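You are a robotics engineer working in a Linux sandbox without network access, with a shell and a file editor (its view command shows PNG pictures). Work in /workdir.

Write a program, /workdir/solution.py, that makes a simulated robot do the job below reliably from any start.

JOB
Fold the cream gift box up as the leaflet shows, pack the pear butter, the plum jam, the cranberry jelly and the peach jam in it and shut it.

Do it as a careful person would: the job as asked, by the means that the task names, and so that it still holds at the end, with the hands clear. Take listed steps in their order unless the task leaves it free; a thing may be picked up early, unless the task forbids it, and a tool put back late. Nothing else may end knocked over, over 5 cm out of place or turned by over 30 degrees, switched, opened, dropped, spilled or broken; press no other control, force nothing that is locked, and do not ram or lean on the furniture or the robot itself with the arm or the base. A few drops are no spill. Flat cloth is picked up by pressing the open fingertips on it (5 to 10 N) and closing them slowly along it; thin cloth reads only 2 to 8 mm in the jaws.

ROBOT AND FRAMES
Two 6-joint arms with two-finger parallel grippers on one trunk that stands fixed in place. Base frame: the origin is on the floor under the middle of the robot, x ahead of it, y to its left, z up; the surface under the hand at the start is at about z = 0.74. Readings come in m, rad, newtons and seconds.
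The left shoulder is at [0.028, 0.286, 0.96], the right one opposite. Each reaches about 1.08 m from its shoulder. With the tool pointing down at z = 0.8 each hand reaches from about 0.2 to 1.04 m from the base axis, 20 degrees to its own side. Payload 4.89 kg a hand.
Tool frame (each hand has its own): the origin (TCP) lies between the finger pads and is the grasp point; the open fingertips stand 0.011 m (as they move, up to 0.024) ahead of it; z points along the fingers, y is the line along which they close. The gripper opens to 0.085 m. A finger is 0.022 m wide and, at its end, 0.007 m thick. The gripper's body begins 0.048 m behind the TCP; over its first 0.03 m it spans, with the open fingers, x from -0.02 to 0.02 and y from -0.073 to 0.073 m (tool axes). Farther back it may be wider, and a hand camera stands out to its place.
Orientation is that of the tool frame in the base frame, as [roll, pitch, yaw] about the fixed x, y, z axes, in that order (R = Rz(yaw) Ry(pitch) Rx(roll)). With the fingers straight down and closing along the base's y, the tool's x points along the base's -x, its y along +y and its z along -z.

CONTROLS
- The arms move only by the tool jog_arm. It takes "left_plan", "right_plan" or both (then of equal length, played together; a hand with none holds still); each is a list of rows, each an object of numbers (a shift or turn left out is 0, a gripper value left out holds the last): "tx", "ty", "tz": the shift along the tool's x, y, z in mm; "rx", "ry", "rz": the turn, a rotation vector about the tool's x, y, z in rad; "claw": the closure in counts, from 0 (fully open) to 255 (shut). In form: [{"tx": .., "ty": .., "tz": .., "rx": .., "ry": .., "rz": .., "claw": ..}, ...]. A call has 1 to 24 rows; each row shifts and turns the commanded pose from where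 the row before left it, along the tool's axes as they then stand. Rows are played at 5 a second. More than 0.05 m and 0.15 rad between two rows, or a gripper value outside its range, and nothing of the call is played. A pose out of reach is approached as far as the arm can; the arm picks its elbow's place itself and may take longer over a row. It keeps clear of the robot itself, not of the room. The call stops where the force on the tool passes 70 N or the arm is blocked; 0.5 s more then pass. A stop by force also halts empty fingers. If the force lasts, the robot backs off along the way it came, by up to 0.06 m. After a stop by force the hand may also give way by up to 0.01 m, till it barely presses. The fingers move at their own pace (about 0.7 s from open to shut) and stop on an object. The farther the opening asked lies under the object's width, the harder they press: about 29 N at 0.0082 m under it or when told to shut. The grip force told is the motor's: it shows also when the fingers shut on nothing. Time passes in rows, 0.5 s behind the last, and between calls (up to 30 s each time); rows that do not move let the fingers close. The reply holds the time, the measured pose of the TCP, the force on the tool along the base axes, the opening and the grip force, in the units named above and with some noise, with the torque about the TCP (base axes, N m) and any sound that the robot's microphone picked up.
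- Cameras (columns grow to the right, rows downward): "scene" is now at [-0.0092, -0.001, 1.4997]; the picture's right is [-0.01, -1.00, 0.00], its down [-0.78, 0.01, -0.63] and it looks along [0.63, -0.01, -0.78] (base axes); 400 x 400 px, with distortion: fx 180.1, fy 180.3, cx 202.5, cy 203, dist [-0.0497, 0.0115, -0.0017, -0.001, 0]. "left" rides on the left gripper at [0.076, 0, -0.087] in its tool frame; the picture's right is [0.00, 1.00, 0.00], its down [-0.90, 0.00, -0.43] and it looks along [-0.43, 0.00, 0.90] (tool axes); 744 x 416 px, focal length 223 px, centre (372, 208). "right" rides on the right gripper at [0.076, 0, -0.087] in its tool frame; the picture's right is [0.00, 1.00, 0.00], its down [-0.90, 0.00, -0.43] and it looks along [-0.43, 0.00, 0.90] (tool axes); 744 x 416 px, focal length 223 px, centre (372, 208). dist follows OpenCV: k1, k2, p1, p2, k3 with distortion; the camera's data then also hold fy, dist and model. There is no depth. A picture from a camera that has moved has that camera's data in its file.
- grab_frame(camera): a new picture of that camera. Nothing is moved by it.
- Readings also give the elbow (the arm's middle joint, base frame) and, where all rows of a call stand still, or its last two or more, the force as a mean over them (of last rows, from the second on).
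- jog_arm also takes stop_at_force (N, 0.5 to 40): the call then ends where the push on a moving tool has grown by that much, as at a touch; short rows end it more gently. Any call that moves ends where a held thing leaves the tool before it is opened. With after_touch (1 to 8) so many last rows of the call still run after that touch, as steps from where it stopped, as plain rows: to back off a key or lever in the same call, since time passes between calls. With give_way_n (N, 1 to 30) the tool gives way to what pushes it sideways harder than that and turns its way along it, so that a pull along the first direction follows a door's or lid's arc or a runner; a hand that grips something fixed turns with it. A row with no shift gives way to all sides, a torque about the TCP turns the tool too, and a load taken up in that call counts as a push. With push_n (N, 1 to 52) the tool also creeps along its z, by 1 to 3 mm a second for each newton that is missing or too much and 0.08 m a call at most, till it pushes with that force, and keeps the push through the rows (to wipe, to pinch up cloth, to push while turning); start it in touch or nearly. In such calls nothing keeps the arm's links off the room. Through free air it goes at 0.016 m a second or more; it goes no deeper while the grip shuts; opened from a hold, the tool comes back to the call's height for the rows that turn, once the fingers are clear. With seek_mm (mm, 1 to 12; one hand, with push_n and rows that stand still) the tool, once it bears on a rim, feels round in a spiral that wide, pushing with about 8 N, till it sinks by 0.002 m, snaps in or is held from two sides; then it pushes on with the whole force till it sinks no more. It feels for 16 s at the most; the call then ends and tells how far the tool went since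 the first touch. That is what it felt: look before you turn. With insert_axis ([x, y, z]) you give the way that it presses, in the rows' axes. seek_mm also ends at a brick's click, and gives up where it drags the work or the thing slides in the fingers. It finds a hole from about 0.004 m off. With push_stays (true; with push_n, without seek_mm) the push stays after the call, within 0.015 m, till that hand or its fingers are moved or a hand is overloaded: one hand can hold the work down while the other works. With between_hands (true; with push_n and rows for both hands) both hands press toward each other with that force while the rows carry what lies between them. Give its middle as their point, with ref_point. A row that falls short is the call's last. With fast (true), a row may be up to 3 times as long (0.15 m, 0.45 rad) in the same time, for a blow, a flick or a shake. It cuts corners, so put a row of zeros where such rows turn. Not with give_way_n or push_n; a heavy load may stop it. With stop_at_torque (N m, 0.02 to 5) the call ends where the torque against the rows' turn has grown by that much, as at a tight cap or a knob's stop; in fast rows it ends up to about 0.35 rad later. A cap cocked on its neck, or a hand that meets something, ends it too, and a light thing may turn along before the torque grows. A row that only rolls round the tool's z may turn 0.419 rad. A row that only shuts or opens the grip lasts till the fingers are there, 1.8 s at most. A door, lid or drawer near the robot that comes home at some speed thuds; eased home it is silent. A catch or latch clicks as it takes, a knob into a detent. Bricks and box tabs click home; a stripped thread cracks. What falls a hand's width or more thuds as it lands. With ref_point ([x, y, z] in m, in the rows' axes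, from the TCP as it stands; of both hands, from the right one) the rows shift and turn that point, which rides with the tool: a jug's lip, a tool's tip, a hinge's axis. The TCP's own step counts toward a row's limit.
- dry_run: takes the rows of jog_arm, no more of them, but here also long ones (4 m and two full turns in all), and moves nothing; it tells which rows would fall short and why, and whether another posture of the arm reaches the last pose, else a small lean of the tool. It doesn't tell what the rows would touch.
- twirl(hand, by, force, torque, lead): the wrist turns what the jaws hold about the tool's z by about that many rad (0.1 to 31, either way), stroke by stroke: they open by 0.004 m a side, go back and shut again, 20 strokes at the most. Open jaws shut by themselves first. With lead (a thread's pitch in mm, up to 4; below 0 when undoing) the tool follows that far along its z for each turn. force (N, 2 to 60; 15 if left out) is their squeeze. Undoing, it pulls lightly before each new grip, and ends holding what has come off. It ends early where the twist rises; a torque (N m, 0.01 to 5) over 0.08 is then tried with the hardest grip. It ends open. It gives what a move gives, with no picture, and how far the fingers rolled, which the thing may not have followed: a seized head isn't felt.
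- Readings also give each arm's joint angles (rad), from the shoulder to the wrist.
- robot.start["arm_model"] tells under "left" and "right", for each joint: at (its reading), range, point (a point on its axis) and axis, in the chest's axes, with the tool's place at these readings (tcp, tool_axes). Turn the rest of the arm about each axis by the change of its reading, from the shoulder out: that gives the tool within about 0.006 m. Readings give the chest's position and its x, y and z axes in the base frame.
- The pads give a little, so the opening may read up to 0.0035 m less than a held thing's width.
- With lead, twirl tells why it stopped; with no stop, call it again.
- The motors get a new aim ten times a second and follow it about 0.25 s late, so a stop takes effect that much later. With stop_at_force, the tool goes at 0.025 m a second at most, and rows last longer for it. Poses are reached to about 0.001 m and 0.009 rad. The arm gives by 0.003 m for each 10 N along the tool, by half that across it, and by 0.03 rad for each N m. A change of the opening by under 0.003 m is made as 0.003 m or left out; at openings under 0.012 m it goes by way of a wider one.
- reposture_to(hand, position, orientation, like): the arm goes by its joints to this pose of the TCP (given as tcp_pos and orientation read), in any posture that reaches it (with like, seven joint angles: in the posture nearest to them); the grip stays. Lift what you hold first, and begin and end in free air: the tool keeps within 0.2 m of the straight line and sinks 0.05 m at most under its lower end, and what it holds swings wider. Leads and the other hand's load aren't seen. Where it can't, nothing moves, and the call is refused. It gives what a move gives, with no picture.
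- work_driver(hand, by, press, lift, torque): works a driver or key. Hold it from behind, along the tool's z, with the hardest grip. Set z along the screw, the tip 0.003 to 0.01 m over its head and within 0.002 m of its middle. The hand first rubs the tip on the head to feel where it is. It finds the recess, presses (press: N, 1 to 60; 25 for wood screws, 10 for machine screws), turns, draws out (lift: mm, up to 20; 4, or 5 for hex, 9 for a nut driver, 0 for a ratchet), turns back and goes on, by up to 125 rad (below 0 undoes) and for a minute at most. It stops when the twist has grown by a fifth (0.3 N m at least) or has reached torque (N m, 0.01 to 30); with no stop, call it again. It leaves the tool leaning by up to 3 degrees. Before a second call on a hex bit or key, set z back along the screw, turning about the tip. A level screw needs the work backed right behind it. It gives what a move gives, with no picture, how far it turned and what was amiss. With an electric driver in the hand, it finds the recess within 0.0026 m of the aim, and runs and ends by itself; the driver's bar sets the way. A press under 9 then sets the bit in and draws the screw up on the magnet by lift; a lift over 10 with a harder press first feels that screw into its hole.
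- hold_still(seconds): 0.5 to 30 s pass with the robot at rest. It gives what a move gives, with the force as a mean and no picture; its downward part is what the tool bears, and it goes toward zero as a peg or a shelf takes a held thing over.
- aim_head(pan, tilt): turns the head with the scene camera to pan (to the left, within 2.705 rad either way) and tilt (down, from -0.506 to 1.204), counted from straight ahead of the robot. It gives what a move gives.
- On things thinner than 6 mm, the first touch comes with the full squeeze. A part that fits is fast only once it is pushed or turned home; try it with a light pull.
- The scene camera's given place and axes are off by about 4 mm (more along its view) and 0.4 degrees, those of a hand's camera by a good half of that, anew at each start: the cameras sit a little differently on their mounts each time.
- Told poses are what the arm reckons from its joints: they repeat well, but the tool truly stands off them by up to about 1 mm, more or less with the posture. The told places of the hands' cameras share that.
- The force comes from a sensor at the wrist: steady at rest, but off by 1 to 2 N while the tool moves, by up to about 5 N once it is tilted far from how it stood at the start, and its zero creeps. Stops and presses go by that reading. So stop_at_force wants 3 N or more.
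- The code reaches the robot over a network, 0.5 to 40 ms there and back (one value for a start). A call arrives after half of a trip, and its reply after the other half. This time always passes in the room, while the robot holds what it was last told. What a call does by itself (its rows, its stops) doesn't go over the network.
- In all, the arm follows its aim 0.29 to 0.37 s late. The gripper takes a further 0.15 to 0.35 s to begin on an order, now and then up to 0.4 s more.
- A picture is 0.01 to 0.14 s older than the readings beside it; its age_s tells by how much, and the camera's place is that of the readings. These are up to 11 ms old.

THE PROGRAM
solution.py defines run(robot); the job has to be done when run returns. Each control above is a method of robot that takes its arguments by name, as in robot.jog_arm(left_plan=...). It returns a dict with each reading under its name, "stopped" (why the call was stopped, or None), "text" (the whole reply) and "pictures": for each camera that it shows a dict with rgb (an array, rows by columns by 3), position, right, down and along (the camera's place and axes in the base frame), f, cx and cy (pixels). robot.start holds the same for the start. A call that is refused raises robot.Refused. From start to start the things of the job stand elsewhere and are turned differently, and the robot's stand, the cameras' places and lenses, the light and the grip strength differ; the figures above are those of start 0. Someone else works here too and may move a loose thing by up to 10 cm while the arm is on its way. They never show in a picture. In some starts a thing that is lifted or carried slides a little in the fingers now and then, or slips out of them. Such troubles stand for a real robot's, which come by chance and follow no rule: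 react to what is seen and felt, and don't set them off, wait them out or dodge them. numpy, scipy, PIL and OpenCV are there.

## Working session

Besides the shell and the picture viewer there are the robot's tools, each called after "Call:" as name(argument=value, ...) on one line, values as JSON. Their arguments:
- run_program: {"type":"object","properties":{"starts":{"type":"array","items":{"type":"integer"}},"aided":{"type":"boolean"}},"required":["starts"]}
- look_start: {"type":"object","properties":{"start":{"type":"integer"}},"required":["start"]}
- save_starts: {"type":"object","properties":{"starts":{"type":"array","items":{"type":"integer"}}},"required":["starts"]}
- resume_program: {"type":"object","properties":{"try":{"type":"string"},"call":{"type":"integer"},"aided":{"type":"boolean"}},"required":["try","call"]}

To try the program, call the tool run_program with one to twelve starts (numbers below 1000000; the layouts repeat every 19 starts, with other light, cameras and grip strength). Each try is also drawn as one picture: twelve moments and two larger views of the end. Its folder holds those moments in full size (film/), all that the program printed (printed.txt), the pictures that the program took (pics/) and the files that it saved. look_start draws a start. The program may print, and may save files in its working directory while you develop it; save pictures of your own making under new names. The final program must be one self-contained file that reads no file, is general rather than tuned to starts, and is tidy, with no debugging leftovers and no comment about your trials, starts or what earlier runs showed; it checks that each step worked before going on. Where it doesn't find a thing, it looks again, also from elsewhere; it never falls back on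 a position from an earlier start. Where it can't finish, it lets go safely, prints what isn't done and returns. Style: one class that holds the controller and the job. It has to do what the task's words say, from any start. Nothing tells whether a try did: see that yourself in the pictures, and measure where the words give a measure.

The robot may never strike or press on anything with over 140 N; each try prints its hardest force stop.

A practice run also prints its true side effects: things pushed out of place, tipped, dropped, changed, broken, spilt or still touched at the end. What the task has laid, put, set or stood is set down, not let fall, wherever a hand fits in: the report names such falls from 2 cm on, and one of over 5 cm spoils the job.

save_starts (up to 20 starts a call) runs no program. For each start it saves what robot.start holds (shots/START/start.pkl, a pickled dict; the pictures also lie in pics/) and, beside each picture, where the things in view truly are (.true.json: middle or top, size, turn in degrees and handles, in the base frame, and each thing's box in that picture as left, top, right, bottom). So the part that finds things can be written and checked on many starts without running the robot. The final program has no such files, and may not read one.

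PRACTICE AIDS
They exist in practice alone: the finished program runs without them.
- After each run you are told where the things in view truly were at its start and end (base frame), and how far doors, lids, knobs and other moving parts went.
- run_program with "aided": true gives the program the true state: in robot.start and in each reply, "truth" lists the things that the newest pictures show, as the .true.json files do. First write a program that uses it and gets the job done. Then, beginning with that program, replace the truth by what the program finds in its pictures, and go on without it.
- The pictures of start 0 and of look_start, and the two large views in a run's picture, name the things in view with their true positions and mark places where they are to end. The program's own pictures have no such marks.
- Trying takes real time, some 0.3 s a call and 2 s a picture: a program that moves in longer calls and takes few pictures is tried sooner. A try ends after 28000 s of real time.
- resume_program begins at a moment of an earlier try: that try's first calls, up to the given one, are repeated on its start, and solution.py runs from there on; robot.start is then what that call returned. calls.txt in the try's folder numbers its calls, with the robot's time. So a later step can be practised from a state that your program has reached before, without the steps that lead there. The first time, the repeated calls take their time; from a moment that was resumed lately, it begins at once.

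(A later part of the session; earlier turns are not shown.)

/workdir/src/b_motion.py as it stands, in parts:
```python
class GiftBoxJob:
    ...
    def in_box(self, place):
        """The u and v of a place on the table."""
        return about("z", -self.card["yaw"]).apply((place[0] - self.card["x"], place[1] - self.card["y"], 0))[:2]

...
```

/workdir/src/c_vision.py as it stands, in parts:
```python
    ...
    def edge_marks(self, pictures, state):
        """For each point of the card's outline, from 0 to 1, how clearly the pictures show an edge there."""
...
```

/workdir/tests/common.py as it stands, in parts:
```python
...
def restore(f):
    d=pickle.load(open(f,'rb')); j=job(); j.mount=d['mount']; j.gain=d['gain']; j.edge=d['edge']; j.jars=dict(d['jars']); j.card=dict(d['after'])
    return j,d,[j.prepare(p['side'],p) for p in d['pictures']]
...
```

```bash
cd /workdir; sed -n 1,290p src/d_job.py
```

```text
    # ------------------------------------------------------------------ looking round

    def survey(self, views):
        """Pictures of the table from these views, each with both hands."""
        pictures = []
        for u, v, w, lean, spin in views:
            poses = {side: [(np.array([u * side, v, w]), tool(0, lean, -spin * side), OPEN)] for side in SIDES}
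            self.together(poses, SQUARE, hold=1)
            pictures += [self.photograph(side) for side in SIDES]
        return pictures

    def find_things(self):
        """Finds the flat blank, the table's edge and the jars, and with them how the cameras sit."""
        pictures = []
        for views in (SURVEY_VIEWS[:2], SURVEY_VIEWS[2:]):
            pictures += self.survey(views)
            if self.match_blank(pictures) < 0.55:
                continue
            for side in SIDES:
                self.balance([picture for picture in pictures if picture["side"] == side])
            pictures = [self.prepare(picture["side"], picture) for picture in pictures]
            self.fit_card(pictures)
            sure = self.fit_card(pictures, reaches=(4, 3, 3), calibrate=True)
            self.edge = self.find_edge(pictures)
            if sure > 0.8 and self.edge is not None and self.find_jars_on_table(pictures, list(JARS)):
                return
        raise RuntimeError("the blank, the table's edge or a jar was not found")

    def find_loose_jars(self):
        """Looks over the table again for the jars that are not packed yet."""
        pictures = []
        self.make_ready()
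        for views in (SURVEY_VIEWS[:2], SURVEY_VIEWS[2:]):
            pictures += self.survey(views)
            if self.find_jars_on_table(pictures, [name for name in JARS if name not in self.packed]):
                return
        raise RuntimeError("a jar was not found standing on the table")

    def make_ready(self, gap=None):
        self.together({side: [ready_pose(side, gap)] for side in SIDES}, hold=1)

    def look(self, creases=(), views=(look_pose,)):
        """Looks at the box from both sides and measures its place and these creases' angles."""
        pictures, expected = [], dict(self.card)
        self.make_ready()
        for view in views:
            self.together({side: [view(side)] for side in SIDES}, hold=1)
            pictures += [self.photograph(side) for side in SIDES]
        if self.read_card(pictures, creases) < 0.85:
            self.make_ready()
            pictures += self.survey(SURVEY_VIEWS[:1])
            self.card = expected
            self.search_card(pictures)
            self.read_card(pictures, creases)
            if self.read_card(pictures, creases) < 0.72:
                raise RuntimeError("the box was not found")
        self.make_ready(SHUT)
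        return pictures

    def folded(self, goal, views=(look_pose,)):
        """Looks whether these creases stand at their angles, or above."""
        self.look(list(goal), views)
        return all(self.card[crease] >= angle for crease, angle in goal.items())

    # ------------------------------------------------------------------ handling the jars

    def room_for_hand(self, name, pose):
        """How far a hand in this pose stays from the other jars and from the standing card."""
        rim = placed(panel_frames(self.card), RIM, RIM_PANEL)
        lids = [(*(place + JAR_RADIUS * heading(angle)), TABLE_Z + height) for other, place in self.jars.items()
                if other != name for angle in range(0, 360, 30) for height in (18, JAR_HEIGHT)]
        obstacles = np.vstack([rim[rim[:, 2] > TABLE_Z + 10], *lids])
        balls = pose[0] + pose[1].apply(HAND_BALLS[:, :3])
        return (np.linalg.norm(balls[:, None] - obstacles, axis=2) - HAND_BALLS[:, 3:]).min()

    def jar_pose(self, name, side, place):
        """The base-frame pose in which a hand holds a jar at this place, turned to where there is room."""
        poses = [(np.array([*place, TABLE_Z + GRIP_HEIGHT]), about("z", -90 + yaw * side) * JAR_GRIP, None)
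                 for yaw in (0, 25, -25, 50, -50, 75, 95)]
        return max(poses, key=lambda pose: min(self.room_for_hand(name, pose), 10))

    def take_jar(self, name):
        """Grips a jar from above after a close look; returns the hand that holds it."""
        side = LEFT if self.jars[name][1] > 0 else RIGHT
        pose = self.jar_pose(name, side, self.jars[name])
        self.move({side: [backed(pose, 150, OPEN)]})
        for _ in range(4):
            self.move({side: [backed(pose, 48, OPEN)]}, hold=1)
            if not self.centre_jar(self.photograph(side), name):
                break
            moved = np.linalg.norm(self.jars[name] - pose[0][:2])
            pose = self.jar_pose(name, side, self.jars[name])
            if moved > 12:
                self.move({side: [backed(self.aim[side], 60), backed(pose, 108)]})
                continue
            self.move({side: [backed(pose, 35, 62)]}, hold=2)
            if self.move({side: [pose]}, step=5, touch=7) and abs(self.grip(side, SHUT) - 2 * JAR_RADIUS) < 3:
                self.carrier = side
                return side
            self.grip(side, 62)
        raise RuntimeError(f"the {name} was not gripped")

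    def carry(self, name, side, end):
        """Carries the held jar to above a pose: low over the table, unless another jar is near the way."""
        place, turn, _ = self.aim[side]
        line = np.linspace(place[:2], end[0][:2], 40)
        crowded = any(np.linalg.norm(line - other, axis=1).min() < 70
                      for key, other in self.jars.items() if key != name)
        height = TABLE_Z + GRIP_HEIGHT + (48 if crowded else 14)
        self.move({side: [(np.array([*line[0], height]), turn, None), (np.array([*line[-1], height]), end[1], None)]},
                  step=25)

    def set_down(self, side, pose):
        """Lowers the held jar till it stands, and lets go of it."""
        self.move({side: [shifted(pose, 14 * UP)]}, step=12, hold=1)
        self.move({side: [shifted(pose, -2 * UP)]}, step=1.5, touch=4)
        self.carrier = None
        self.grip(side, 47)
        self.move({side: [shifted(self.aim[side], 45 * UP)]})

    def states_toward(self, goal):
        """The card on its way to another place, turning as it goes."""
        return [dict(self.card, **{key: self.card[key] + share * (goal[key] - self.card[key]) for key in goal})
                for share in np.linspace(0, 1, 12)]

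    def places_in_the_way(self, places):
        """Which of these places the blank sweeps on its way to the edge, or the hands while folding."""
        taken = np.zeros(len(places), bool)
        goal = self.folding_place()
        for state in self.states_toward(goal):
            rim = placed(panel_frames(state), RIM[::2], RIM_PANEL[::2])[:, :2]
            taken |= np.linalg.norm(places[:, None] - rim, axis=2).min(axis=1) < 55
        offsets = places - (goal["x"], goal["y"])
        u, v = offsets @ heading(goal["yaw"]), offsets @ heading(goal["yaw"] + 90)
        return taken | (np.abs(u) < np.interp(v, [0, 40, 80], [360, 305, 275]))

    def jars_in_the_way(self):
        return [name for name in JARS if name in self.jars and self.places_in_the_way(self.jars[name][None])[0]]

    def park_jar(self, name):
        """Stands a jar on the nearest free place beside the work."""
        places = np.array([(self.edge[0] + x, y) for x in range(70, 341, 15) for y in range(-520, 521, 15)])
        free = ~np.any([self.places_in_the_way(places + (0, shift)) for shift in (-15, 15)], axis=0)
        for other, place in self.jars.items():
            free &= (np.linalg.norm(places - place, axis=1) > 85) | (other == name)
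        side = self.take_jar(name)
        place = min(places[free], key=lambda place: np.linalg.norm(place - self.jars[name]))
        pose = self.jar_pose(name, side, place)
        self.carry(name, side, pose)
        self.set_down(side, pose)
        self.jars[name] = place
        self.move({side: [backed(self.aim[side], 110)]})

    def clear_work_place(self):
        for name in self.jars_in_the_way():
            self.park_jar(name)

    def work_place_is_clear(self):
        self.find_things()
        return not self.jars_in_the_way()

    # ------------------------------------------------------------------ moving the card

    def folding_place(self):
        """Where the card lies with its front wall and a third of its floor over the table's edge.

        It lies a little askew, since folding the walls from the right turns it to the left.
        """
        return {"x": self.edge[0] + 9, "y": 0.0, "yaw": -91.5 + self.edge[1]}

    def near_folding_place(self, x, y, yaw):
        goal = self.folding_place()
        return all(abs(self.card[key] - goal[key]) < limit for key, limit in (("x", x), ("y", y), ("yaw", yaw)))

    def drag(self, goal):
        """Slides the card to another place, with one hand pressing on each flat side panel."""
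        turns = {side: about("z", 15 * side + (goal["yaw"] - self.card["yaw"]) / 2) * tool(0, -25) for side in SIDES}
        self.together({side: [tip((140 * side, 25, w), turns[side], SHUT) for w in (110, 25)] for side in SIDES})
        poses = {side: self.press(side, 140 * side, 25, turns[side], 15) for side in SIDES}
        self.move({side: [self.in_base(poses[side], state) for state in self.states_toward(goal)] for side in SIDES},
                  step=4, hold=1)
        self.card.update(goal)
        self.together({side: [shifted(poses[side], 40 * UP), shifted(poses[side], (40 * side, -30, 120))]
                       for side in SIDES})

    def slide(self, goal):
        """Slides the box to another place by its finished right wall."""
        pose = self.pinch_wall(RIGHT)
        self.move({RIGHT: [self.in_base(shifted(pose, UP), state) for state in self.states_toward(goal)]}, step=10)
        self.card.update(goal)
        self.let_go(RIGHT)

    def drag_to_edge(self):
        """Brings the blank to the table's edge, where fingers can get under it; from afar, in two goes."""
        self.clear_work_place()
        goal = self.folding_place()
        if not self.near_folding_place(110, 35, 12):
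            goal["x"] += 80
        self.drag(goal)

    def blank_is_at_edge(self):
        self.together({side: [look_pose(side)] for side in SIDES}, hold=1)
        pictures = [self.photograph(side) for side in SIDES]
        self.match_blank(pictures)
        if self.read_card(pictures) < 0.8:
            self.find_things()
        return self.near_folding_place(4, 12, 1.5) and not self.jars_in_the_way()

    def keep_at_edge(self):
        """Brings the half-folded box back to the table's edge if it has left it."""
        for _ in range(3):
            if self.near_folding_place(9, 50, 5):
                return
            (self.slide if self.card["right outer wall"] > 80 else self.drag)(self.folding_place())
            self.look()
        raise RuntimeError("the box does not stay at the table's edge")

    def slide_onto_table(self):
        self.slide({"x": max(700, self.edge[0] + 130)})

    def box_is_on_table(self):
        self.look()
        return self.card["x"] > self.edge[0] + 100

    # ------------------------------------------------------------------ folding the box

    def fold_back_wall(self):
        lifter, holder = tool(58), tool(-30)
        self.make_ready(SHUT)
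        self.keep_at_edge()
        # Pressing the overhanging front wall down tips the lid up, so that a finger gets under it.
        self.together({LEFT: [tip((0, -85, 60), tool(-15)), tip((0, -85, 12), tool(-15))],
                       RIGHT: [tip((190, 243, 80), lifter), tip((115, 243, 22), lifter)]})
        self.go(LEFT, tip((0, -85, -10), tool(-15)), step=4, hold=1)
        self.go(RIGHT, tip((115, 238, 16), lifter), tip((66, 238, 16), lifter))
        self.go(LEFT, tip((0, -85, 40), tool(-15)), step=10)
        self.go(LEFT, tip((-55, -5, 40), holder))
        self.press(LEFT, -55, -5, holder)
        self.go(RIGHT, *map(lid_lift_pose, [*range(15, 91, 5), *range(80, 24, -10)]))
        # Card springs back, so the wall is folded well past upright, with the holding hand out of its way.
        self.go(LEFT, tip((-75, 0, 50), holder), tip((-185, 25, 50), holder))
        self.press(LEFT, -185, 30, holder)
        self.go(RIGHT, *map(back_wall_pose, range(30, 136, 5)))
        self.go(RIGHT, *map(back_wall_pose, (140, 145, 150, 155)), step=3)
        self.wait(30)
        self.go(RIGHT, *map(back_wall_pose, range(150, 69, -5)), tip((220, 130, 200), tool(30)))
        self.go(LEFT, tip((-185, 10, 90), holder))
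        self.card.update({"back": 90.0, "left back ear": -13.0, "right back ear": -13.0})

    def fold_front_wall(self):
        holder, lifter = tool(-56), tool(20, -30)
        self.keep_at_edge()
        self.go(LEFT, tip((-150, 10, 70), holder), tip((-90, 20, 25), holder))
        self.press(LEFT, -70, 20, holder)
        self.go(RIGHT, tip((35, -150, 60), lifter), tip((35, -150, -25), lifter), front_wall_pose(-8))
        self.go(RIGHT, *map(front_wall_pose, range(0, 131, 10)), step=6)
        self.go(RIGHT, *map(front_wall_pose, (137, 145, 150, 155)), step=4)
        self.wait(30)
        self.go(RIGHT, *map(front_wall_pose, range(140, 59, -20)), tip((60, -120, 90), lifter))
        self.go(LEFT, tip((-90, 20, 25), holder), tip((-150, 10, 80), holder))
        self.card.update({"front": 90.0, "left front ear": -12.0, "right front ear": -12.0})

    def hold_box(self, side):
        """Holds the box with this hand while the other one works on the other side."""
        if side == RIGHT:
            self.pinch_wall(RIGHT)
        else:
            self.go(LEFT, *(tip(point, FLOOR_HOLD, SHUT) for point in ((-70, 0, 110), (-45, 10, 60), (-45, 10, 20))))
            self.press(LEFT, -45, 10, FLOOR_HOLD)

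    def release_box(self, side):
        if side == RIGHT:
            self.let_go(RIGHT)
        else:
            self.go(LEFT, tip((-45, 10, 60), FLOOR_HOLD), tip((-70, 0, 110), FLOOR_HOLD))

    def fold_ears(self, side):
        self.keep_at_edge()
        self.hold_box(-side)
        for end, ear in ((1, f"{HAND[side]} back ear"), (-1, f"{HAND[side]} front ear")):
            if self.card[ear] < EAR_FOLDED:
                pose = partial(ear_pose, side, end)
                self.go(side, shifted(pose(-40), (70 * side, 0, 100), SHUT), shifted(pose(-40), (45 * side, 0, 38)),
                        pose(-40))
                self.go(side, *map(pose, [*range(-30, 154, 12), 154]), hold=15)
                self.go(side, *map(pose, (139, 119, 99, 79, 70)), shifted(pose(70), (60 * side, 0, 70)))
                self.card[ear] = 86.0
        self.release_box(-side)
```

```bash
cd /workdir; sed -n 290,520p src/d_job.py; cat src/z_dev.py; cat build.sh resume.sh brief.sh ed.py; cat tests/common.py; ls tests
```

```text
    def crease_wall_top(self, side):
        """Folds the inner wall up once while the outer is held flat, so that it will bend there later."""
        holder, pose = tool(-12 * side, 0, 90 * side), partial(side_lift_pose, side, 160.5, 45)
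        self.keep_at_edge()
        self.go(-side, tip((-100 * side, -30, 150), holder, SHUT), tip((124 * side, -25, 110), holder),
                tip((124 * side, -8, 20), holder))
        self.press(-side, 124 * side, -8, holder)
        self.go(side, shifted(pose(0), (50 * side, -12, 100), SHUT), shifted(pose(0), (50 * side, -12, 0)), pose(0))
        self.go(side, *map(pose, range(10, 111, 10)), hold=15)
        self.go(side, *map(pose, range(100, -1, -20)), shifted(pose(0), (60 * side, -8, 60)))
        self.go(-side, tip((124 * side, -8, 30), holder), tip((124 * side, -25, 110), holder),
                tip((-70 * side, -20, 130), tool(0, -10)))
        self.card[f"{HAND[side]} wall top"] = 52.0
        self.clicks = 0

    def square_walls(self):
        """Pushes the back and front walls upright again, which folding the first ears has forced outward."""
        turn = about("z", 20) * tool(58)
        back = partial(behind_panel, (78, 56, 1), (0, 1, 0), 45, turn=turn)
        self.go(RIGHT, tip((230, -18, 130), tool(45), SHUT), tip((230, 110, 120), turn), tip((170, 115, 80), turn),
                back(55))
        self.go(RIGHT, back(70), back(92), step=4, hold=10)
        self.go(RIGHT, back(65), tip((170, 100, 80), turn), tip((230, 100, 120), turn))
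        front = front_wall_pose(60)
        self.go(RIGHT, tip((200, -60, 120), front[1]), tip((60, -110, 90), front[1]), front)
        self.go(RIGHT, front_wall_pose(75), front_wall_pose(93), step=4, hold=10)
        self.go(RIGHT, front, tip((60, -110, 90), front[1]), tip((200, -80, 110), front[1]))

    def raise_side(self, side):
        """Creases the outer wall and brings the spread fingers to its inner half."""
        pose, start = partial(side_lift_pose, side, 95.5, 48), roll_pose(side, *ROLL[0])
        self.go(side, shifted(pose(0), (130 * side, -20, 70), SHUT), shifted(pose(0), (90 * side, -15, 0)))
        self.go(side, *map(pose, range(0, 91, 10)), hold=15)
        self.go(side, *map(pose, (70, 50, 35)), shifted(start, (35 * side, 0, -10)))
        if side == RIGHT:
            self.square_walls()
        self.go(side, shifted(start, (25 * side, 0, 0), start[2]), hold=2)

    def roll_side(self, side, stages):
        """Rolls the inner wall down over the ears and squeezes it against the outer; returns whether it lies flat."""
        for stage in stages:
            self.go(side, roll_pose(side, *stage), step=5, turn=2.3, hold=1)
        return self.grip(side, SHUT, 5) < 9

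    def lock_side(self, side):
        """Raises a side wall and rolls its inner half in till both tabs click into their slots."""
        self.keep_at_edge()
        self.hold_box(-side)
        if self.card[f"{HAND[side]} outer wall"] < 85:
            self.raise_side(side)
            for stages in (ROLL, ROLL[-4:], ROLL[-5:]):
                if self.roll_side(side, stages):
                    break
            self.let_go(side, distance=95)
        for v in (0, -30, 20):
            if self.clicks < 2:
                self.go(side, tip((91 * side, v, 100), tool(), SHUT), tip((91 * side, v, 70), tool()), hold=3)
                self.go(side, tip((91 * side, v, 60), tool()), step=2, hold=2)
                self.go(side, tip((91 * side, v, 110), tool()))
        self.release_box(-side)
        self.card.update({name: 90.0 for name in PANELS if name.startswith(HAND[side]) and "wing" not in name})

    def side_is_locked(self, side):
        return self.folded({f"{HAND[side]} outer wall": 85}) and self.clicks > 0

    # ------------------------------------------------------------------ packing and shutting

    def put_jar_in(self, name):
        """Takes a jar round to the side of the box, over its wall and down to its place."""
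        side = self.take_jar(name)
        u, v = self.in_box(self.jars[name])
        beside = side * max(240, abs(u))
        place = np.array([*JARS[name], GRIP_HEIGHT + 2.5]), JAR_GRIP, None
        self.carry(name, side, (self.in_base(tip((beside, v, 0), tool()))[0], self.aim[side][1], None))
        self.carry(name, side, self.in_base((np.array([beside, -50, 0]), JAR_GRIP, None)))
        self.go(side, (np.array([beside, -50, 90]), JAR_GRIP, None), (np.array([175 * side, -50, 117]), JAR_GRIP, None),
                shifted(place, (0, -20, 75)), shifted(place, (0, 0, 45)), step=25)
        self.set_down(side, self.in_base(place))
        self.go(side, shifted(place, (0, -20, 95)))

    def jar_is_packed(self, name):
        """Looks for a jar in the box; if it isn't there, finds where it is."""
        pictures = self.look()
        xs, ys = np.arange(-44, 45, 2.0) + self.card["x"], np.arange(-76, 77, 2.0) + self.card["y"]
        if self.find_jars(pictures, [name], xs, ys):
            self.packed.append(name)
        else:
            self.find_loose_jars()
        return name in self.packed

    def crease_tuck(self):
        self.pinch_wall(RIGHT, -5, 32, tool(0, -25))
        first = max(0, int(self.card["tuck"]))
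        start = tuck_grip_pose(0, first)
        self.go(LEFT, tip((-200, -50, 290), tool(), 67), backed(start, 70), start, hold=1)
        if self.grip(LEFT, SHUT) < 1:
            raise RuntimeError("the tuck flap is not between the fingers")
        self.go(LEFT, *[tuck_grip_pose(-35 * angle / 110, angle) for angle in range(110, first, -10)][::-1], hold=10)
        self.go(LEFT, *[tuck_grip_pose(np.interp(angle, [60, 110], [6, -35]), angle) for angle in range(100, 59, -10)],
                hold=1)
        self.let_go(LEFT, distance=60)
        self.go(LEFT, tip((-200, -70, 250), tool(0, -30)))
        self.let_go(RIGHT)
        self.card["tuck"] = 59.0

    def fold_wings(self):
        """Turns both wings in and tips the lid till the side walls keep them so; the right hand holds on."""
        lid, first = self.card["lid"], {side: min(self.card[f"{HAND[side]} wing"], 90) for side in SIDES}
        grips = {side: wing_grip_pose(side, lid, first[side]) for side in SIDES}
        self.together({side: [tip((220 * side, -40, 220), tool(20 * side), 51), backed(grips[side], 80), grips[side]]
                       for side in SIDES}, hold=1)
        self.together({side: [shifted(grips[side], 0, SHUT)] for side in SIDES}, hold=2)
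        if min(map(self.gap, SIDES)) < 1:
            raise RuntimeError("a wing is not between the fingers")
        self.together({side: [wing_grip_pose(side, 0, angle) for angle in np.linspace(first[side], 94, 8)[1:]]
                       for side in SIDES}, turn=5.7, hold=3)
        self.together({side: [wing_grip_pose(side, lid, np.interp(lid, [15, 35], [94, 91])) for lid in range(5, 41, 5)]
                       for side in SIDES}, turn=3.4, hold=3)
        self.let_go(LEFT, 18, 50)
        self.go(LEFT, tip((-180, -60, 200), tool(-10, -30)))
        self.card.update({"lid": 40.0, "left wing": 90.0, "right wing": 90.0})

    def lead_tuck_in(self):
        """Lowers the lid with the left hand while the right one steers the tuck flap behind the front wall."""
        lid = lid_push_pose(self.card["lid"])
        self.go(LEFT, tip((-170, 30, 200), tool(), 78), shifted(lid, (0, 15, 80)), shifted(lid, (0, 10, 20)),
                shifted(lid, (0, 2, 2)))
        self.let_go(RIGHT, 18, 50)
        self.go(RIGHT, tip((130, -110, 140), tool(0, -55)), tuck_push_pose(-110, 150))
        self.go(LEFT, *map(lid_push_pose, np.linspace(self.card["lid"], 53, 4)[1:]), step=5)
        self.go(RIGHT, *[tuck_push_pose(*at) for at in ((-75, 140), (-66, 122), (-58, 108), (-49, 97), (-42, 93))],
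                step=5, hold=1)
        self.together({LEFT: [lid_push_pose(angle) for angle in (56, 60, 65)],
                       RIGHT: [tuck_push_pose(*at) for at in ((-40, 91), (-40.5, 88), (-44, 86))]}, step=2, hold=1)
        self.go(RIGHT, tuck_push_pose(-62, 88), tuck_push_pose(-130, 120), step=10)
        if not self.go(LEFT, *map(lid_push_pose, (72, 80, 86)), step=2, touch=14):
            raise RuntimeError("the tuck flap did not go in behind the front wall")
        self.go(LEFT, shifted(lid_push_pose(86), 15 * UP), step=10)
        self.card.update(lid=86.0, tuck=90.0)

    def shut_lid(self):
        if self.card["lid"] < 30:
            self.fold_wings()
        if self.card["lid"] < 66:
            self.lead_tuck_in()
        above = shifted(lid_push_pose(min(self.card["lid"], 86), 92), 20 * UP)
        self.go(LEFT, above, shifted(above, -18 * UP), step=10)
        self.go(LEFT, lid_push_pose(92, 92), step=1.5, touch=8)
        self.wait(10)
        self.go(LEFT, shifted(lid_push_pose(90, 92), 70 * UP), step=10)
        self.card["lid"] = 90.0

    def lid_is_shut(self):
        return self.folded({"lid": 86, "tuck": 78, "left wing": 78, "right wing": 78}, (look_pose, low_look_pose))

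    # ------------------------------------------------------------------ the job

    def withdraw(self, side):
        """Sets down what a hand carries, lets go and draws the hand back and up."""
        self.aim[side] = pose = self.measured(side)
        height = pose[0][2] - TABLE_Z
        if side == self.carrier:
            self.carrier = None
            self.move({side: [shifted(pose, (GRIP_HEIGHT - 3 - height) * UP)]}, step=3, touch=5)
        if height < 190 or self.gap(side) < 30:
            self.let_go(side, min(self.gap(side) + 12, OPEN), 100)
        self.move({side: [shifted(self.aim[side], max(0, TABLE_Z + 250 - self.aim[side][0][2]) * UP)]})

    def attempt(self, action):
        """Does something and returns its result; on trouble, frees both hands and returns None."""
        try:
            return action()
        except (RuntimeError, self.robot.Refused) as trouble:
            print(f"Trouble: {trouble}.")
        for side in SIDES:
            try:
                self.withdraw(side)
            except (RuntimeError, self.robot.Refused) as trouble:
                print(f"The {HAND[side]} hand could not be drawn back: {trouble}.")

    def plan(self):
        """The job's steps in their order: what each is, how it is done and how it is checked."""
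        yield "clear the jars off the work place", self.clear_work_place, self.work_place_is_clear
        yield "lay the blank at the table's edge", self.drag_to_edge, self.blank_is_at_edge
        yield "fold the back wall", self.fold_back_wall, partial(self.folded, {"back": 83})
        yield "fold the front wall", self.fold_front_wall, partial(self.folded, {"front": 81})
        for side, hand in HAND.items():
            ears = {f"{hand} back ear": EAR_FOLDED, f"{hand} front ear": EAR_FOLDED}
            yield f"fold the {hand} ears", partial(self.fold_ears, side), partial(self.folded, ears)
            yield (f"crease the {hand} wall's top", partial(self.crease_wall_top, side),
                   partial(self.folded, {f"{hand} wall top": 35}))
            yield f"lock the {hand} wall", partial(self.lock_side, side), partial(self.side_is_locked, side)
        yield "slide the box back from the edge", self.slide_onto_table, self.box_is_on_table
        for name in JARS:
            yield f"pack the {name}", partial(self.put_jar_in, name), partial(self.jar_is_packed, name)
        yield "fold the tuck flap", self.crease_tuck, partial(self.folded, {"tuck": 45})
        yield "shut the lid", self.shut_lid, self.lid_is_shut

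    def achieve(self, action, check):
        """Does a step till its check passes; gives up after some tries, or where the check can't be made."""
        for _ in range(TRIES):
            self.attempt(action)
            done = self.attempt(check)
            if done or done is None:
                return bool(done)
        return False

    def run(self):
        steps = list(self.plan())
        for index, (_, action, check) in enumerate(steps):
            if not self.achieve(action, check):
                print(f"Not done: {'; '.join(step[0] for step in steps[index:])}.")
                return
        print("The box is folded, packed and shut.")


def run(robot):
    GiftBoxJob(robot).run()


# ======================================================================= DEV ONLY
import pickle, time, warnings, os
np.set_printoptions(precision=1, suppress=True, linewidth=220)
NAMES = {'front wall': 'front', 'back wall': 'back', 'tuck flap': 'tuck', 'left lid wing': 'left wing', 'right lid wing': 'right wing'}
def abbr(n): return {'front': 'F', 'back': 'B', 'lid': 'L', 'tuck': 'T'}.get(n) or ''.join(w[0] for w in n.split())
LOG = open('dev.txt', 'w')
def say(*a): print(*a, file=LOG, flush=True)
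class Spy:
    def __init__(s, robot):
        s.r = robot; s.start = robot.start; s.Refused = robot.Refused; s.T = {}; s.n = OPT.get('n', 0); s.t = 0; s.eat(robot.start); s.n -= 1
    def eat(s, r):
        s.n += 1; s.t = r.get('t', s.t)
        t = r.get('truth', [])
        for x in (t['things'] if isinstance(t, dict) else t):
            n = x['name'].replace('cream gift box ', ''); s.T[NAMES.get(n, n)] = x
        for l in r.get('text', '').split('\n'):
            if l.startswith(('heard',)) or 'reach' in l: say(f'  [{s.n}]', l[:150])
        if r.get('stopped') and 'as was asked' not in r['stopped']: say(f'  [{s.n}] STOP', r['stopped'][:80])
        return r
    def __getattr__(s, k):
        f = getattr(s.r, k); return lambda **kw: s.eat(f(**kw))
class Dev(GiftBoxJob):
    last = {}
    def true(s):
        T = s.robot.T; b = T.get('cream gift box')
        if not b: return None
        st = dict(s.card, x=b['centre'][0] * 1000, y=b['centre'][1] * 1000, yaw=b['yaw'])
        st.update({n: T[n]['now'] for n in PANELS if n in T and 'now' in T[n]}); return st
    def log(s, tag):
        t = s.true(); o = f'[{s.robot.n}] {s.robot.t:.0f}s {tag}'
        if t:
            ch = {n: round(t[n]) for n in PANELS if n != 'floor'}
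            o += ' | ' + ' '.join(f'{abbr(n)}={v}' for n, v in ch.items() if abs(v - s.last.get(n, 0)) > 1.5); s.last = {n: v if abs(v - s.last.get(n, 0)) > 1.5 else s.last.get(n, 0) for n, v in ch.items()}
            o += f" | box {s.in_box((t['x'], t['y']))} {t['yaw'] - s.card['yaw']:.1f}"
            if s.robot.T['cream gift box'].get('tilt'): o += f" tilt {s.robot.T['cream gift box']['tilt']}"
        say(o)
    def move(s, paths, **kw):
        try: return super().move(paths, **kw)
        finally:
            s.log('    ' + ' '.join(f"{HAND[k][0]}{np.r_[s.in_box(tip(s.measured(k)[0], s.measured(k)[1], None, -24)[0]), tip(s.measured(k)[0], s.measured(k)[1], None, -24)[0][2] - TABLE_Z]} F{s.force(k)} g{s.gap(k):.1f} e{np.linalg.norm(s.measured(k)[0] - s.aim[k][0]):.1f}/{1000 * (s.measured(k)[1] * s.aim[k][1].inv()).magnitude():.0f}" for k in paths))
    def correct_aims(s, sides):
        old = dict(s.aim); super().correct_aims(sides)
        for k in sides:
            d = s.aim[k][0] - old[k][0]; a = (s.aim[k][1] * old[k][1].inv()).magnitude()
            if np.abs(d).max() > 0 or a > 1e-6: say(f'  [{s.robot.n}] RESYNC {HAND[k]} {d} {a:.3f}')
    def dump(s, tag, **kw):
        if not OPT.get('dump', 1): return
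        kw['pictures'] = [{k: v for k, v in p.items() if k != 'image'} for p in kw.get('pictures', [])]
        pickle.dump(dict(kw, true=s.true(), T=s.robot.T, mount=s.mount, gain=s.gain, edge=s.edge, jars=dict(s.jars), packed=list(s.packed), clicks=s.clicks), open(f'{s.robot.n:03d}_{tag}.pkl', 'wb'))
    def read_card(s, pictures, creases=()):
        before = dict(s.card); r = super().read_card(pictures, creases); t = s.true()
        s.dump('look', pictures=pictures, before=before, expected=creases, after=dict(s.card))
        s.log(f"LOOK {r:.2f} at {s.card['x']:.0f} {s.card['y']:.0f} {s.card['yaw']:.1f} moved {np.hypot(s.card['x'] - before['x'], s.card['y'] - before['y']):.1f} " + ' '.join(f'{abbr(n)}={s.card[n]:.0f}' + (f'({t[n]:.0f})' if t else '') for n in dict.fromkeys([*creases, 'back', 'front'])))
        return r
    def jerr(s, n):
        t = s.robot.T.get(n); return f"{n[:4]} {s.jars[n].round()}" + (f" e{s.jars[n] - np.array(t['centre'][:2]) * 1000}" + (f" TILT{t['tilt']}" if t.get('tilt') else '') if t else '')
    def find_jars(s, pictures, names, xs, ys):
        before = dict(s.jars); r = super().find_jars(pictures, names, xs, ys)
        if xs[1] - xs[0] > 1.5 or not r: s.dump('jars', pictures=pictures, after=dict(s.card), before=before, names=names, xs=xs, ys=ys)
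        if xs[1] - xs[0] != 2.5 or not r: s.log(f'JARS {r} ' + ' '.join(s.jerr(n) for n in names if n in s.jars) + f' score {[round(float(m.max()), 2) for n, m in s.jar_maps(pictures, xs, ys).items() if n in names] if len(xs) < 100 else ""}')
        return r
    def match_blank(s, pictures):
        r = super().match_blank(pictures); say(f"  [{s.robot.n}] match {r:.2f} {s.card['x']:.0f} {s.card['y']:.0f} {s.card['yaw']:.0f} edge {s.edge}"); return r
    def attempt(s, action):
        f = getattr(action, 'func', action); tag = f"{f.__name__} {getattr(action, 'args', '')}"; n = s.robot.n
        if f.__name__ != 'folded' and '_is_' not in f.__name__: pickle.dump({k: v for k, v in vars(s).items() if k not in ('robot', 'reading', 'aim')}, open(f'state_{n:03d}.pkl', 'wb'))
        def logged():
            try: return action()
            except Exception as e: say(f'[{s.robot.n}] TROUBLE {e!r}'); raise
        r = super().attempt(logged); s.log(f'STEP from {n}: {tag} -> {r}')
        if r is not None and not r and 'work_place' not in tag and 'blank_is' not in tag: print(f'[{s.robot.n}] check failed: {tag}')
        return r
def run(robot):
    job = Dev(Spy(robot))
    if 'state' in OPT:
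        vars(job).update(pickle.loads(OPT['state'])); steps = list(job.plan()); k = [s[0] for s in steps].index(OPT['step'])
        job.plan = lambda: steps[k:k + OPT.get('count', 99)]
    if 'main' in OPT: OPT['main'](job)
    else: job.run()
#!/bin/bash
# ./build.sh            -> final program;  ./build.sh 'dict(cheat=1)' [extra.py] -> with dev logging
cd /workdir; cat src/a_head.py src/a_poses.py src/b_motion.py src/c_vision.py src/d_job.py > solution.py
if [ -n "$1" ]; then cat src/z_dev.py $2 >> solution.py; echo "OPT = $1" >> solution.py; fi
python -m py_compile solution.py && wc -l solution.py
#!/bin/bash
# ./resume.sh RUN CALL 'step name' [count] [extra.py]  -> dev build that resumes at a step's start
cd /workdir; S=$(python -c "import pickle;print(repr(open('runs/$1/state_%03d.pkl'%$2,'rb').read()))")
./build.sh "dict(n=$2,step=\"$3\",count=${4:-99},state=$S)" $5
#!/bin/bash
# short log of a run folder
grep -vE "^\[[0-9]+\] [0-9]+s     |match|STEP.*-> None|STEP.*-> True" /workdir/runs/$1/dev.txt | cut -c1-${2:-150}
import re
def sub(f,a,b):
    s=open('/workdir/src/'+f+'.py').read(); assert s.count(a)==1,(f,s.count(a),a[:60]); open('/workdir/src/'+f+'.py','w').write(s.replace(a,b))
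def method(f,name,new):
    """replace a method or function (with its decorator) by new text"""
    s=open('/workdir/src/'+f+'.py').read()
    m=re.search(r'^( *)(@staticmethod\n *)?def '+name+r'\(',s,re.M); ind=m.group(1)
    body=s.index('\n',s.index(':\n',m.end())+0)
    e=re.search(r'\n\n+(?= {0,%d}\S)'%len(ind),s[body:]); end=body+e.start()+1 if e else len(s)
    if not new: end=body+e.end() if e else end
    open('/workdir/src/'+f+'.py','w').write(s[:m.start()]+(new.strip('\n')+'\n' if new else '')+s[end:])
import sys,os,glob,json,time,warnings,pickle; sys.path.insert(0,'/workdir'); os.chdir('/workdir')
from geo import load,truth,pic
from PIL import Image
src=''.join(open(f'src/{n}.py').read() for n in ('a_head','a_poses','b_motion','c_vision','d_job'))
exec(compile(src,'job','exec'))
np.set_printoptions(precision=1,suppress=True,linewidth=200)
class FakeRobot:
    start=load(9)
def job(): return GiftBoxJob(FakeRobot())
def restore(f):
    d=pickle.load(open(f,'rb')); j=job(); j.mount=d['mount']; j.gain=d['gain']; j.edge=d['edge']; j.jars=dict(d['jars']); j.card=dict(d['after'])
    return j,d,[j.prepare(p['side'],p) for p in d['pictures']]
def draw(j,p,scale=1,state=None):
    im=np.nan_to_num(p['image'],nan=0).clip(0,255).astype(np.uint8); im[np.isnan(p['image'][...,0])]=(0,0,90)
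    im=cv2.resize(im,None,fx=scale,fy=scale,interpolation=cv2.INTER_CUBIC)
    _,px,_=j.outline(p,state or j.card)
    for q in px:
        if np.abs(q).max()<3000: cv2.circle(im,tuple(np.round((q+.5)*scale-.5).astype(int)),0 if scale<3 else 1,(0,0,255),-1)
    return im
common.py
t_blank.py
t_close.py
t_ev.py
t_ev2.py
t_ev3.py
t_fp.py
t_jar.py
t_jars.py
t_kin.py
t_look.py
t_low.py
t_one.py
t_scan.py
```

```bash
cd /workdir; cat tests/t_look.py tests/t_one.py tests/t_scan.py; ls runs/038_start*/*look.pkl runs/039_start*/*look.pkl | wc -l; nproc; ./brief.sh 039_start4 170 | sed -n 1,80p
```

```text
from common import *
def abbr(n): return {'front': 'F', 'back': 'B', 'lid': 'L', 'tuck': 'T'}.get(n) or ''.join(w[0] for w in n.split())
def side(h): return {f'{h} {n}':90. for n in ('outer wall','wall top','inner wall','front ear','back ear')}
STEPS=[('back',{'right back ear':-13,'left back ear':-13},['back']),
 ('front',{'right front ear':-12,'left front ear':-12},['front']),
 ('rears',{'right back ear':86,'right front ear':86},['right back ear','right front ear']),
 ('rside',dict(side('right'),front=90,back=90),['right outer wall']),
 ('lears',{'left back ear':86,'left front ear':86},['left back ear','left front ear']),
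 ('lside',dict(side('left'),front=90,back=90),['left outer wall']),
 ('slide',{},[]),('pack',{},[]),('tuck',{'tuck':59},['tuck']),('lid',{'tuck':90,'left wing':90,'right wing':90,'lid':90},['lid','tuck','left wing','right wing'])]
rng=np.random.default_rng(0)
for run in sys.argv[1:]:
    fs=[f for f in sorted(glob.glob(f'runs/{run}/*_look.pkl'))]
    k=[i for i,f in enumerate(fs) if 'back' in pickle.load(open(f,'rb'))['expected']][0]
    card=None
    for f,(tag,known,exp) in zip(fs[k:],STEPS):
        j,d,ps=restore(f)
        card=dict(card or {n:0. for n in PANELS},**{k:d['before'][k] for k in ('x','y','yaw')}); card.update(known); j.card=dict(card); t0=time.time()
        r=j.read_card(ps,exp); t=d['true']; good=dict(j.card)
        o=f"{os.path.basename(f)[:3]} {tag} {r:.2f} {time.time()-t0:.0f}s box {j.in_box((t['x'],t['y']))} {t['yaw']-j.card['yaw']:.1f} "+' '.join(f"{abbr(n)}={j.card[n]:.0f}({t[n]:.0f})" for n in dict.fromkeys([*exp,'back','front']))
        j.card=dict(card,x=card['x']+rng.uniform(-70,70),y=card['y']+rng.uniform(-70,70),yaw=card['yaw']+rng.uniform(-25,25)); c=dict(j.card)
        r0=j.read_card(ps,exp); j.card=c; t0=time.time(); j.search_card(ps); dt=time.time()-t0; r1=j.read_card(ps,exp)
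        print(o,f'| moved {r0:.2f} -> {r1:.2f} {dt:.0f}s',j.in_box((t['x'],t['y']))); card=good
from common import *
j,d,ps=restore(sys.argv[1]); j.jars=d['before']; xs,ys=d['xs'],d['ys']
out=[]
for n in d['names']:
    m=j.jar_maps(ps,xs,ys)[n]; t=np.array(d['T'][n]['centre'][:2])*1000
    near=np.linalg.norm(plane(xs,ys,0)[...,:2]-t,axis=2)<6
    print(n,'true',(m*near).max().round(2),'false',(m*(np.linalg.norm(plane(xs,ys,0)[...,:2]-t,axis=2)>20)).max().round(2))
Image.fromarray(np.hstack([draw(j,p) for p in ps[:2]])).save('view/one.png')
from common import *
j,d,ps=restore('runs/035_start2/088_look.pkl')
j.card=dict({n:0. for n in PANELS},**{k:d['before'][k] for k in ('x','y','yaw')}); j.card.update({'right back ear':-13,'left back ear':-13})
t0=time.time()
print([(a,round(float(j.support(ps,dict(j.card,back=a))),2)) for a in range(86,101)],time.time()-t0)
print({k:round(v,1) for k,v in d['true'].items()})
c=dict(j.card)
for a in (88,90,92,94,96):
    j.card=dict(c,back=a); print(a,round(j.fit_card(ps,['back']),2),round(j.card['back'],1))
89
2
[6] 5s JARS True pear [652. 336.] e[-1. -2.] plum [598. 222.] e[-3.  0.] cran [ 766. -444.] e[-1.  0.] peac [ 832. -354.] e[-2.  2.] score  |  | box [-0.6  0.5] -0.1
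[6] 5s STEP from 0: work_place_is_clear  -> False |  | box [-0.6  0.5] -0.1
[9] 12s JARS True plum [602. 220.] e[ 0.5 -2.5] score [0.39] |  | box [-0.6  0.5] -0.1
[24] 35s JARS True pear [652. 336.] e[-1. -2.] plum [721. 288.] e[-2. -1.] cran [ 766. -444.] e[-1.  0.] peac [ 832. -354.] e[-2.  2.] score  |  | box [-0.7  0.5] -0.1
[42] 69s LOOK 0.98 at 610 -5 -91.1 moved 3.3 B=0(-0) F=0(0) |  | box [0.3 0.8] 0.1
[42] 69s STEP from 39: blank_is_at_edge  -> False |  | box [0.3 0.8] 0.1
  [58] RESYNC right [-1.5 -1.5 -1.4] 0.000
[60] 97s LOOK 0.98 at 528 0 -91.4 moved 2.9 B=0(-0) F=0(0) |  | box [1.2 1.1] -0.6
  [61] RESYNC right [ 1.1  0.8 -0.3] 0.000
  [88] RESYNC right [-0.7 -1.1  0.5] 0.000
[91] 185s LOOK 0.92 at 525 3 -91.2 moved 3.6 B=92(91) F=0(0) |  | box [0.6 0.9] 0.2
  [92] RESYNC right [ 0.5  0.7 -1. ] 0.000
  [108] RESYNC right [-0.9 -1.1  0.7] 0.000
[110] 254s LOOK 0.93 at 528 4 -90.1 moved 3.1 F=86(88) B=91(90) |  | box [0.4 0.3] 0.1
  [113] RESYNC left [ 0.8  0.9 -1. ] 0.000
  [126] RESYNC right [0.4 1.6 0.2] 0.000
  [129] RESYNC left [-0.1 -1.3  0.6] 0.000
[132] 303s LOOK 0.93 at 526 4 -90.6 moved 1.2 rbe=88(88) rfe=87(86) B=83(82) F=81(83) |  | box [0.5 0.5] -0.4
  [135] RESYNC left [ 0.1  1.4 -2.1] 0.000
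  [146] RESYNC left [-0.8 -1.4  2.1] 0.000
[149] 344s LOOK 0.94 at 525 5 -90.5 moved 1.2 rwt=55(54) B=79(78) F=82(83) |  | box [1.  0.6] -0.5
  [152] RESYNC left [ 0.3  1.7 -0.9] 0.000
  [174] STOP stopped in row 5 (right hand): the held thing left the tool; the commanded pose 
  [178] STOP stopped in row 5 (right hand): the held thing left the tool; the commanded pose 
  [186] RESYNC right [ 0.8 -0.6  2.9] 0.000
  [188] RESYNC right [-0.   0.2 -2.6] 0.000
  [189] heard: click, click
  [192] RESYNC right [-0.6  1.4  0. ] 0.000
  [193] RESYNC left [ 0.3 -0.6 -1.3] 0.000
[195] 438s LOOK 0.93 at 528 7 -90.1 moved 2.7 row=88(90) B=91(90) F=85(87) |  | box [ 1.5 -0.5] -0.9
  [210] RESYNC right [ 0.6  0.6 -1.1] 0.000
[212] 482s LOOK 0.92 at 526 8 -89.5 moved 2.1 lbe=90(90) lfe=82(85) B=91(90) F=88(87) |  | box [ 1.  -0.1] -0.5
  [213] RESYNC right [-0.2 -0.8  1.2] 0.000
  [215] RESYNC right [-0.4 -1.6 -2.2] 0.000
  [226] RESYNC right [0.2 0.8 2.7] 0.000
  [227] RESYNC right [-0.2  0.7 -1.6] 0.000
[229] 523s LOOK 0.92 at 526 8 -89.6 moved 0.4 lwt=53(52) B=90(90) F=88(88) |  | box [0.8 0.2] -0.4
  [232] RESYNC right [ 0.7 -1.5  0.2] 0.000
  [244] STOP stopped in row 5 (left hand): the held thing left the tool; the commanded pose i
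  [247] STOP stopped in row 5 (left hand): the held thing left the tool; the commanded pose i
  [249] RESYNC left [0.6 0.2 1.2] 0.000
  [250] STOP stopped in row 4 (left hand): the held thing left the tool; the commanded pose i
  [253] RESYNC left [ 0.2 -0.   1.5] 0.000
  [264] RESYNC left [-0.   0.4 -1.9] 0.000
  [265] heard: click, click
[272] 604s LOOK 0.91 at 527 9 -89.1 moved 1.6 low=90(90) B=90(90) F=88(89) |  | box [ 2.1 -1.8] 0.1
  [279] RESYNC right [ 0.8  1.2 -0.2] 0.000
  [280] RESYNC left [-1.  -0.6  0.6] 0.000
[282] 627s LOOK 0.89 at 700 12 -88.7 moved 3.1 B=90(89) F=88(89) |  | box [ 1.1 -1.7] -0.3
  [285] RESYNC left [1.5 0.4 0.5] 0.000
[286] 634s JARS True pear [653. 336.] e[ 0. -2.] score [0.34] |  | box [ 1.1 -1.7] -0.3
  [293] RESYNC left [-1.3 -0.8 -0.5] 0.000
  [298] RESYNC left [1.2 1.2 1. ] 0.000
  [299] RESYNC left [-1.1 -0.9 -0.1] 0.000
[301] 660s LOOK 0.91 at 700 12 -88.7 moved 0.3 B=90(89) F=88(89) |  | box [ 0.9 -1.5] -0.3
[302] 664s JARS False pear [653. 336.] e[-72. 295.] score [0.06] |  | box [ 0.9 -1.5] -0.3
[309] 671s JARS True pear [724.  42.] e[-1.  1.] plum [721. 288.] e[-2. -1.] cran [ 766. -444.] e[-1.  0.] peac [ 832. -354.] e[-2.  2.] score  |  | box [ 0.9 -1.5] -0.3
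[309] 671s STEP from 297: jar_is_packed ('pear butter',) -> False |  | box [ 0.9 -1.5] -0.3
  [311] RESYNC left [ 1.3  0.3 -0.6] 0.000
[312] 677s JARS True pear [729.  42.] e[4.  0.5] score [0.25] |  | box [ 0.9 -1.5] -0.3
  [324] RESYNC left [ 1.   0.5 -1. ] 0.000
[327] 705s LOOK 0.58 at 693 -2 -80.2 moved 15.6 B=89(89) F=87(89) |  | box [-185.1   -6.8] 3.2
[331] 711s LOOK 0.61 at 664 141 -76.9 moved 4.0 B=90(89) F=87(89) |  | box [-39.2   0.1] -0.1
[331] 711s LOOK 0.68 at 658 150 -76.5 moved 10.4 B=89(89) F=90(89) |  | box [-29.2   3.4] -0.5
[331] TROUBLE RuntimeError('the box was not found')
```

```bash
cd /workdir/tests; cat > t_scan.py <<'E'
from common import *
for f in sys.argv[1:]:
    j,d,ps=restore(f); j.card=dict(d['before']); t=d['true']
    print(f,d['expected'],{k:round(t[k]) for k in ('front','back','right front ear','right back ear')},{k:round(j.card[k]) for k in ('front','back','right front ear','right back ear')}, j.in_box((t['x'],t['y'])))
    j.card['back']=t['back']
    for off in (0.75,0.6,0.5):
        print(off,[(a,int(round(np.sum(j.edge_marks(ps,dict(j.card,front=a))-off)))) for a in range(74,104,2)])
    print([len(j.edge_marks(ps,dict(j.card,front=a))) for a in range(74,104,2)])
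E
python t_scan.py runs/039_start5/155_look.pkl runs/038_start2/131_look.pkl runs/039_start4/132_look.pkl; cd ..; ./brief.sh 039_start5 170 | grep -v RESYNC | tail -32
```

```text
runs/039_start5/155_look.pkl ['right back ear', 'right front ear'] {'front': 83, 'back': 83, 'right front ear': 86, 'right back ear': 86} {'front': 89, 'back': 90, 'right front ear': 86, 'right back ear': 86} [-1.2  0.7]
0.75 [(74, 4), (76, 24), (78, 51), (80, 69), (82, 77), (84, 78), (86, 63), (88, 27), (90, 0), (92, -6), (94, 1), (96, 22), (98, 81), (100, 90), (102, 52)]
0.6 [(74, 112), (76, 132), (78, 159), (80, 177), (82, 183), (84, 183), (86, 168), (88, 135), (90, 108), (92, 100), (94, 106), (96, 129), (98, 211), (100, 221), (102, 164)]
0.5 [(74, 185), (76, 205), (78, 231), (80, 249), (82, 254), (84, 253), (86, 238), (88, 206), (90, 179), (92, 171), (94, 177), (96, 200), (98, 298), (100, 308), (102, 239)]
[724, 723, 722, 720, 707, 697, 701, 715, 718, 705, 703, 713, 867, 874, 750]
runs/038_start2/131_look.pkl ['right back ear', 'right front ear'] {'front': 82, 'back': 82, 'right front ear': 87, 'right back ear': 84} {'front': 87, 'back': 91, 'right front ear': 86, 'right back ear': 86} [-0.5 -0.2]
0.75 [(74, 3), (76, 30), (78, 59), (80, 75), (82, 76), (84, 66), (86, 48), (88, 18), (90, 3), (92, -3), (94, -3), (96, 10), (98, 66), (100, 81), (102, 49)]
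0.6 [(74, 116), (76, 142), (78, 171), (80, 187), (82, 186), (84, 175), (86, 157), (88, 130), (90, 115), (92, 107), (94, 107), (96, 121), (98, 201), (100, 217), (102, 165)]
0.5 [(74, 191), (76, 218), (78, 246), (80, 262), (82, 260), (84, 248), (86, 230), (88, 204), (90, 190), (92, 180), (94, 180), (96, 195), (98, 290), (100, 307), (102, 243)]
[752, 751, 749, 748, 735, 725, 730, 744, 746, 734, 730, 741, 895, 902, 778]
runs/039_start4/132_look.pkl ['right back ear', 'right front ear'] {'front': 83, 'back': 82, 'right front ear': 86, 'right back ear': 88} {'front': 86, 'back': 91, 'right front ear': 86, 'right back ear': 86} [ 0.4 -0.7]
0.75 [(74, -16), (76, 13), (78, 40), (80, 50), (82, 48), (84, 26), (86, -1), (88, -22), (90, -21), (92, -19), (94, -18), (96, -9), (98, 27), (100, 36), (102, 3)]
0.6 [(74, 99), (76, 127), (78, 154), (80, 164), (82, 158), (84, 137), (86, 110), (88, 91), (90, 93), (92, 93), (94, 93), (96, 104), (98, 163), (100, 173), (102, 120)]
0.5 [(74, 175), (76, 203), (78, 230), (80, 240), (82, 232), (84, 210), (86, 184), (88, 167), (90, 169), (92, 167), (94, 167), (96, 179), (98, 254), (100, 264), (102, 198)]
[762, 761, 760, 758, 735, 735, 740, 755, 757, 744, 739, 752, 905, 914, 781]
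[6] 6s JARS True pear [563. 261.] e[ 1. -2.] plum [617. 336.] e[ 0. -2.] cran [ 668. -318.] e[ 1. -1.] peac [ 842. -255.] e[0. 0.] score  |  | box [-0.2  1. ] -0.5
[6] 6s STEP from 0: work_place_is_clear  -> False |  | box [-0.2  1. ] -0.5
[9] 12s JARS True pear [561. 262.] e[-1.  -0.5] score [0.18] |  | box [-0.2  1. ] -0.5
  [13] STOP stopped in row 5 (left hand): the held thing left the tool; the commanded pose i
[13] TROUBLE RuntimeError('a jar slipped out of the fingers')
[23] 30s JARS True pear [551. 252.] e[0. 1.] TILT4 plum [617. 339.] e[0. 1.] cran [ 665. -318.] e[-2. -1.] peac [ 842. -255.] e[0. 0.] score  |  | box [-0.4  0.5] 0.4
[23] 30s STEP from 17: work_place_is_clear  -> False |  | box [-0.4  0.5] 0.4
[26] 37s JARS True pear [552. 252.] e[0.5 1. ] TILT4 score [0.21] |  | box [-0.4  0.5] 0.4
[38] 58s JARS True peac [ 841. -254.] e[-1.  1.] score [0.32] |  | box [-0.4  0.5] 0.4
[53] 78s JARS True pear [706. 303.] e[-3. -2.] plum [616. 336.] e[-1. -2.] cran [ 667. -318.] e[ 0. -1.] peac [ 844. -309.] e[-1.  1.] score  |  | box [-0.4  0.9] 0.4
[70] 108s LOOK 0.99 at 612 2 -90.1 moved 2.8 B=0(-0) F=0(0) |  | box [-0.8  0.9] 0.1
[70] 108s STEP from 67: blank_is_at_edge  -> False |  | box [-0.8  0.9] 0.1
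[86] 133s LOOK 0.99 at 529 0 -91.1 moved 3.8 B=0(-0) F=0(0) |  | box [-0.8  0.9] 0.1
[115] 218s LOOK 0.94 at 527 3 -90.6 moved 3.3 B=91(90) F=0(0) |  | box [-0.5  1.3] -0.4
[134] 284s LOOK 0.93 at 528 5 -89.5 moved 2.7 F=89(88) B=90(89) |  | box [-1.2  0.7] -0.5
[155] 332s LOOK 0.90 at 528 6 -89.6 moved 0.8 rbe=87(86) rfe=-2(86) B=85(83) F=100(83) |  | box [-0.5  0.5] -0.4
[156] 337s STEP from 151: folded ({'right back ear': 72, 'right front ear': 72},) -> False |  | box [-0.5  0.5] -0.4
[173] 367s LOOK 0.89 at 528 6 -89.6 moved 0.2 rbe=86(86) rfe=46(89) B=85(83) F=100(81) |  | box [-0.3  0.7] -0.4
[174] 372s STEP from 169: folded ({'right back ear': 72, 'right front ear': 72},) -> False |  | box [-0.3  0.7] -0.4
[190] 400s LOOK 0.89 at 528 6 -89.6 moved 0.2 rbe=87(86) rfe=-2(90) B=85(83) F=100(81) |  | box [-1.1  0.7] -0.4
[191] 405s STEP from 186: folded ({'right back ear': 72, 'right front ear': 72},) -> False |  | box [-1.1  0.7] -0.4
[207] 434s LOOK 0.89 at 528 6 -89.6 moved 0.3 rbe=86(86) rfe=46(90) B=85(83) F=100(80) |  | box [-0.8  0.9] -0.4
[208] 439s STEP from 203: folded ({'right back ear': 72, 'right front ear': 72},) -> False |  | box [-0.8  0.9] -0.4
[224] 468s LOOK 0.90 at 528 7 -89.6 moved 0.5 rbe=87(86) rfe=-3(90) B=85(83) F=100(80) |  | box [-0.4 -0.4] -0.4
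[225] 473s STEP from 220: folded ({'right back ear': 72, 'right front ear': 72},) -> False |  | box [-0.4 -0.4] -0.4
```

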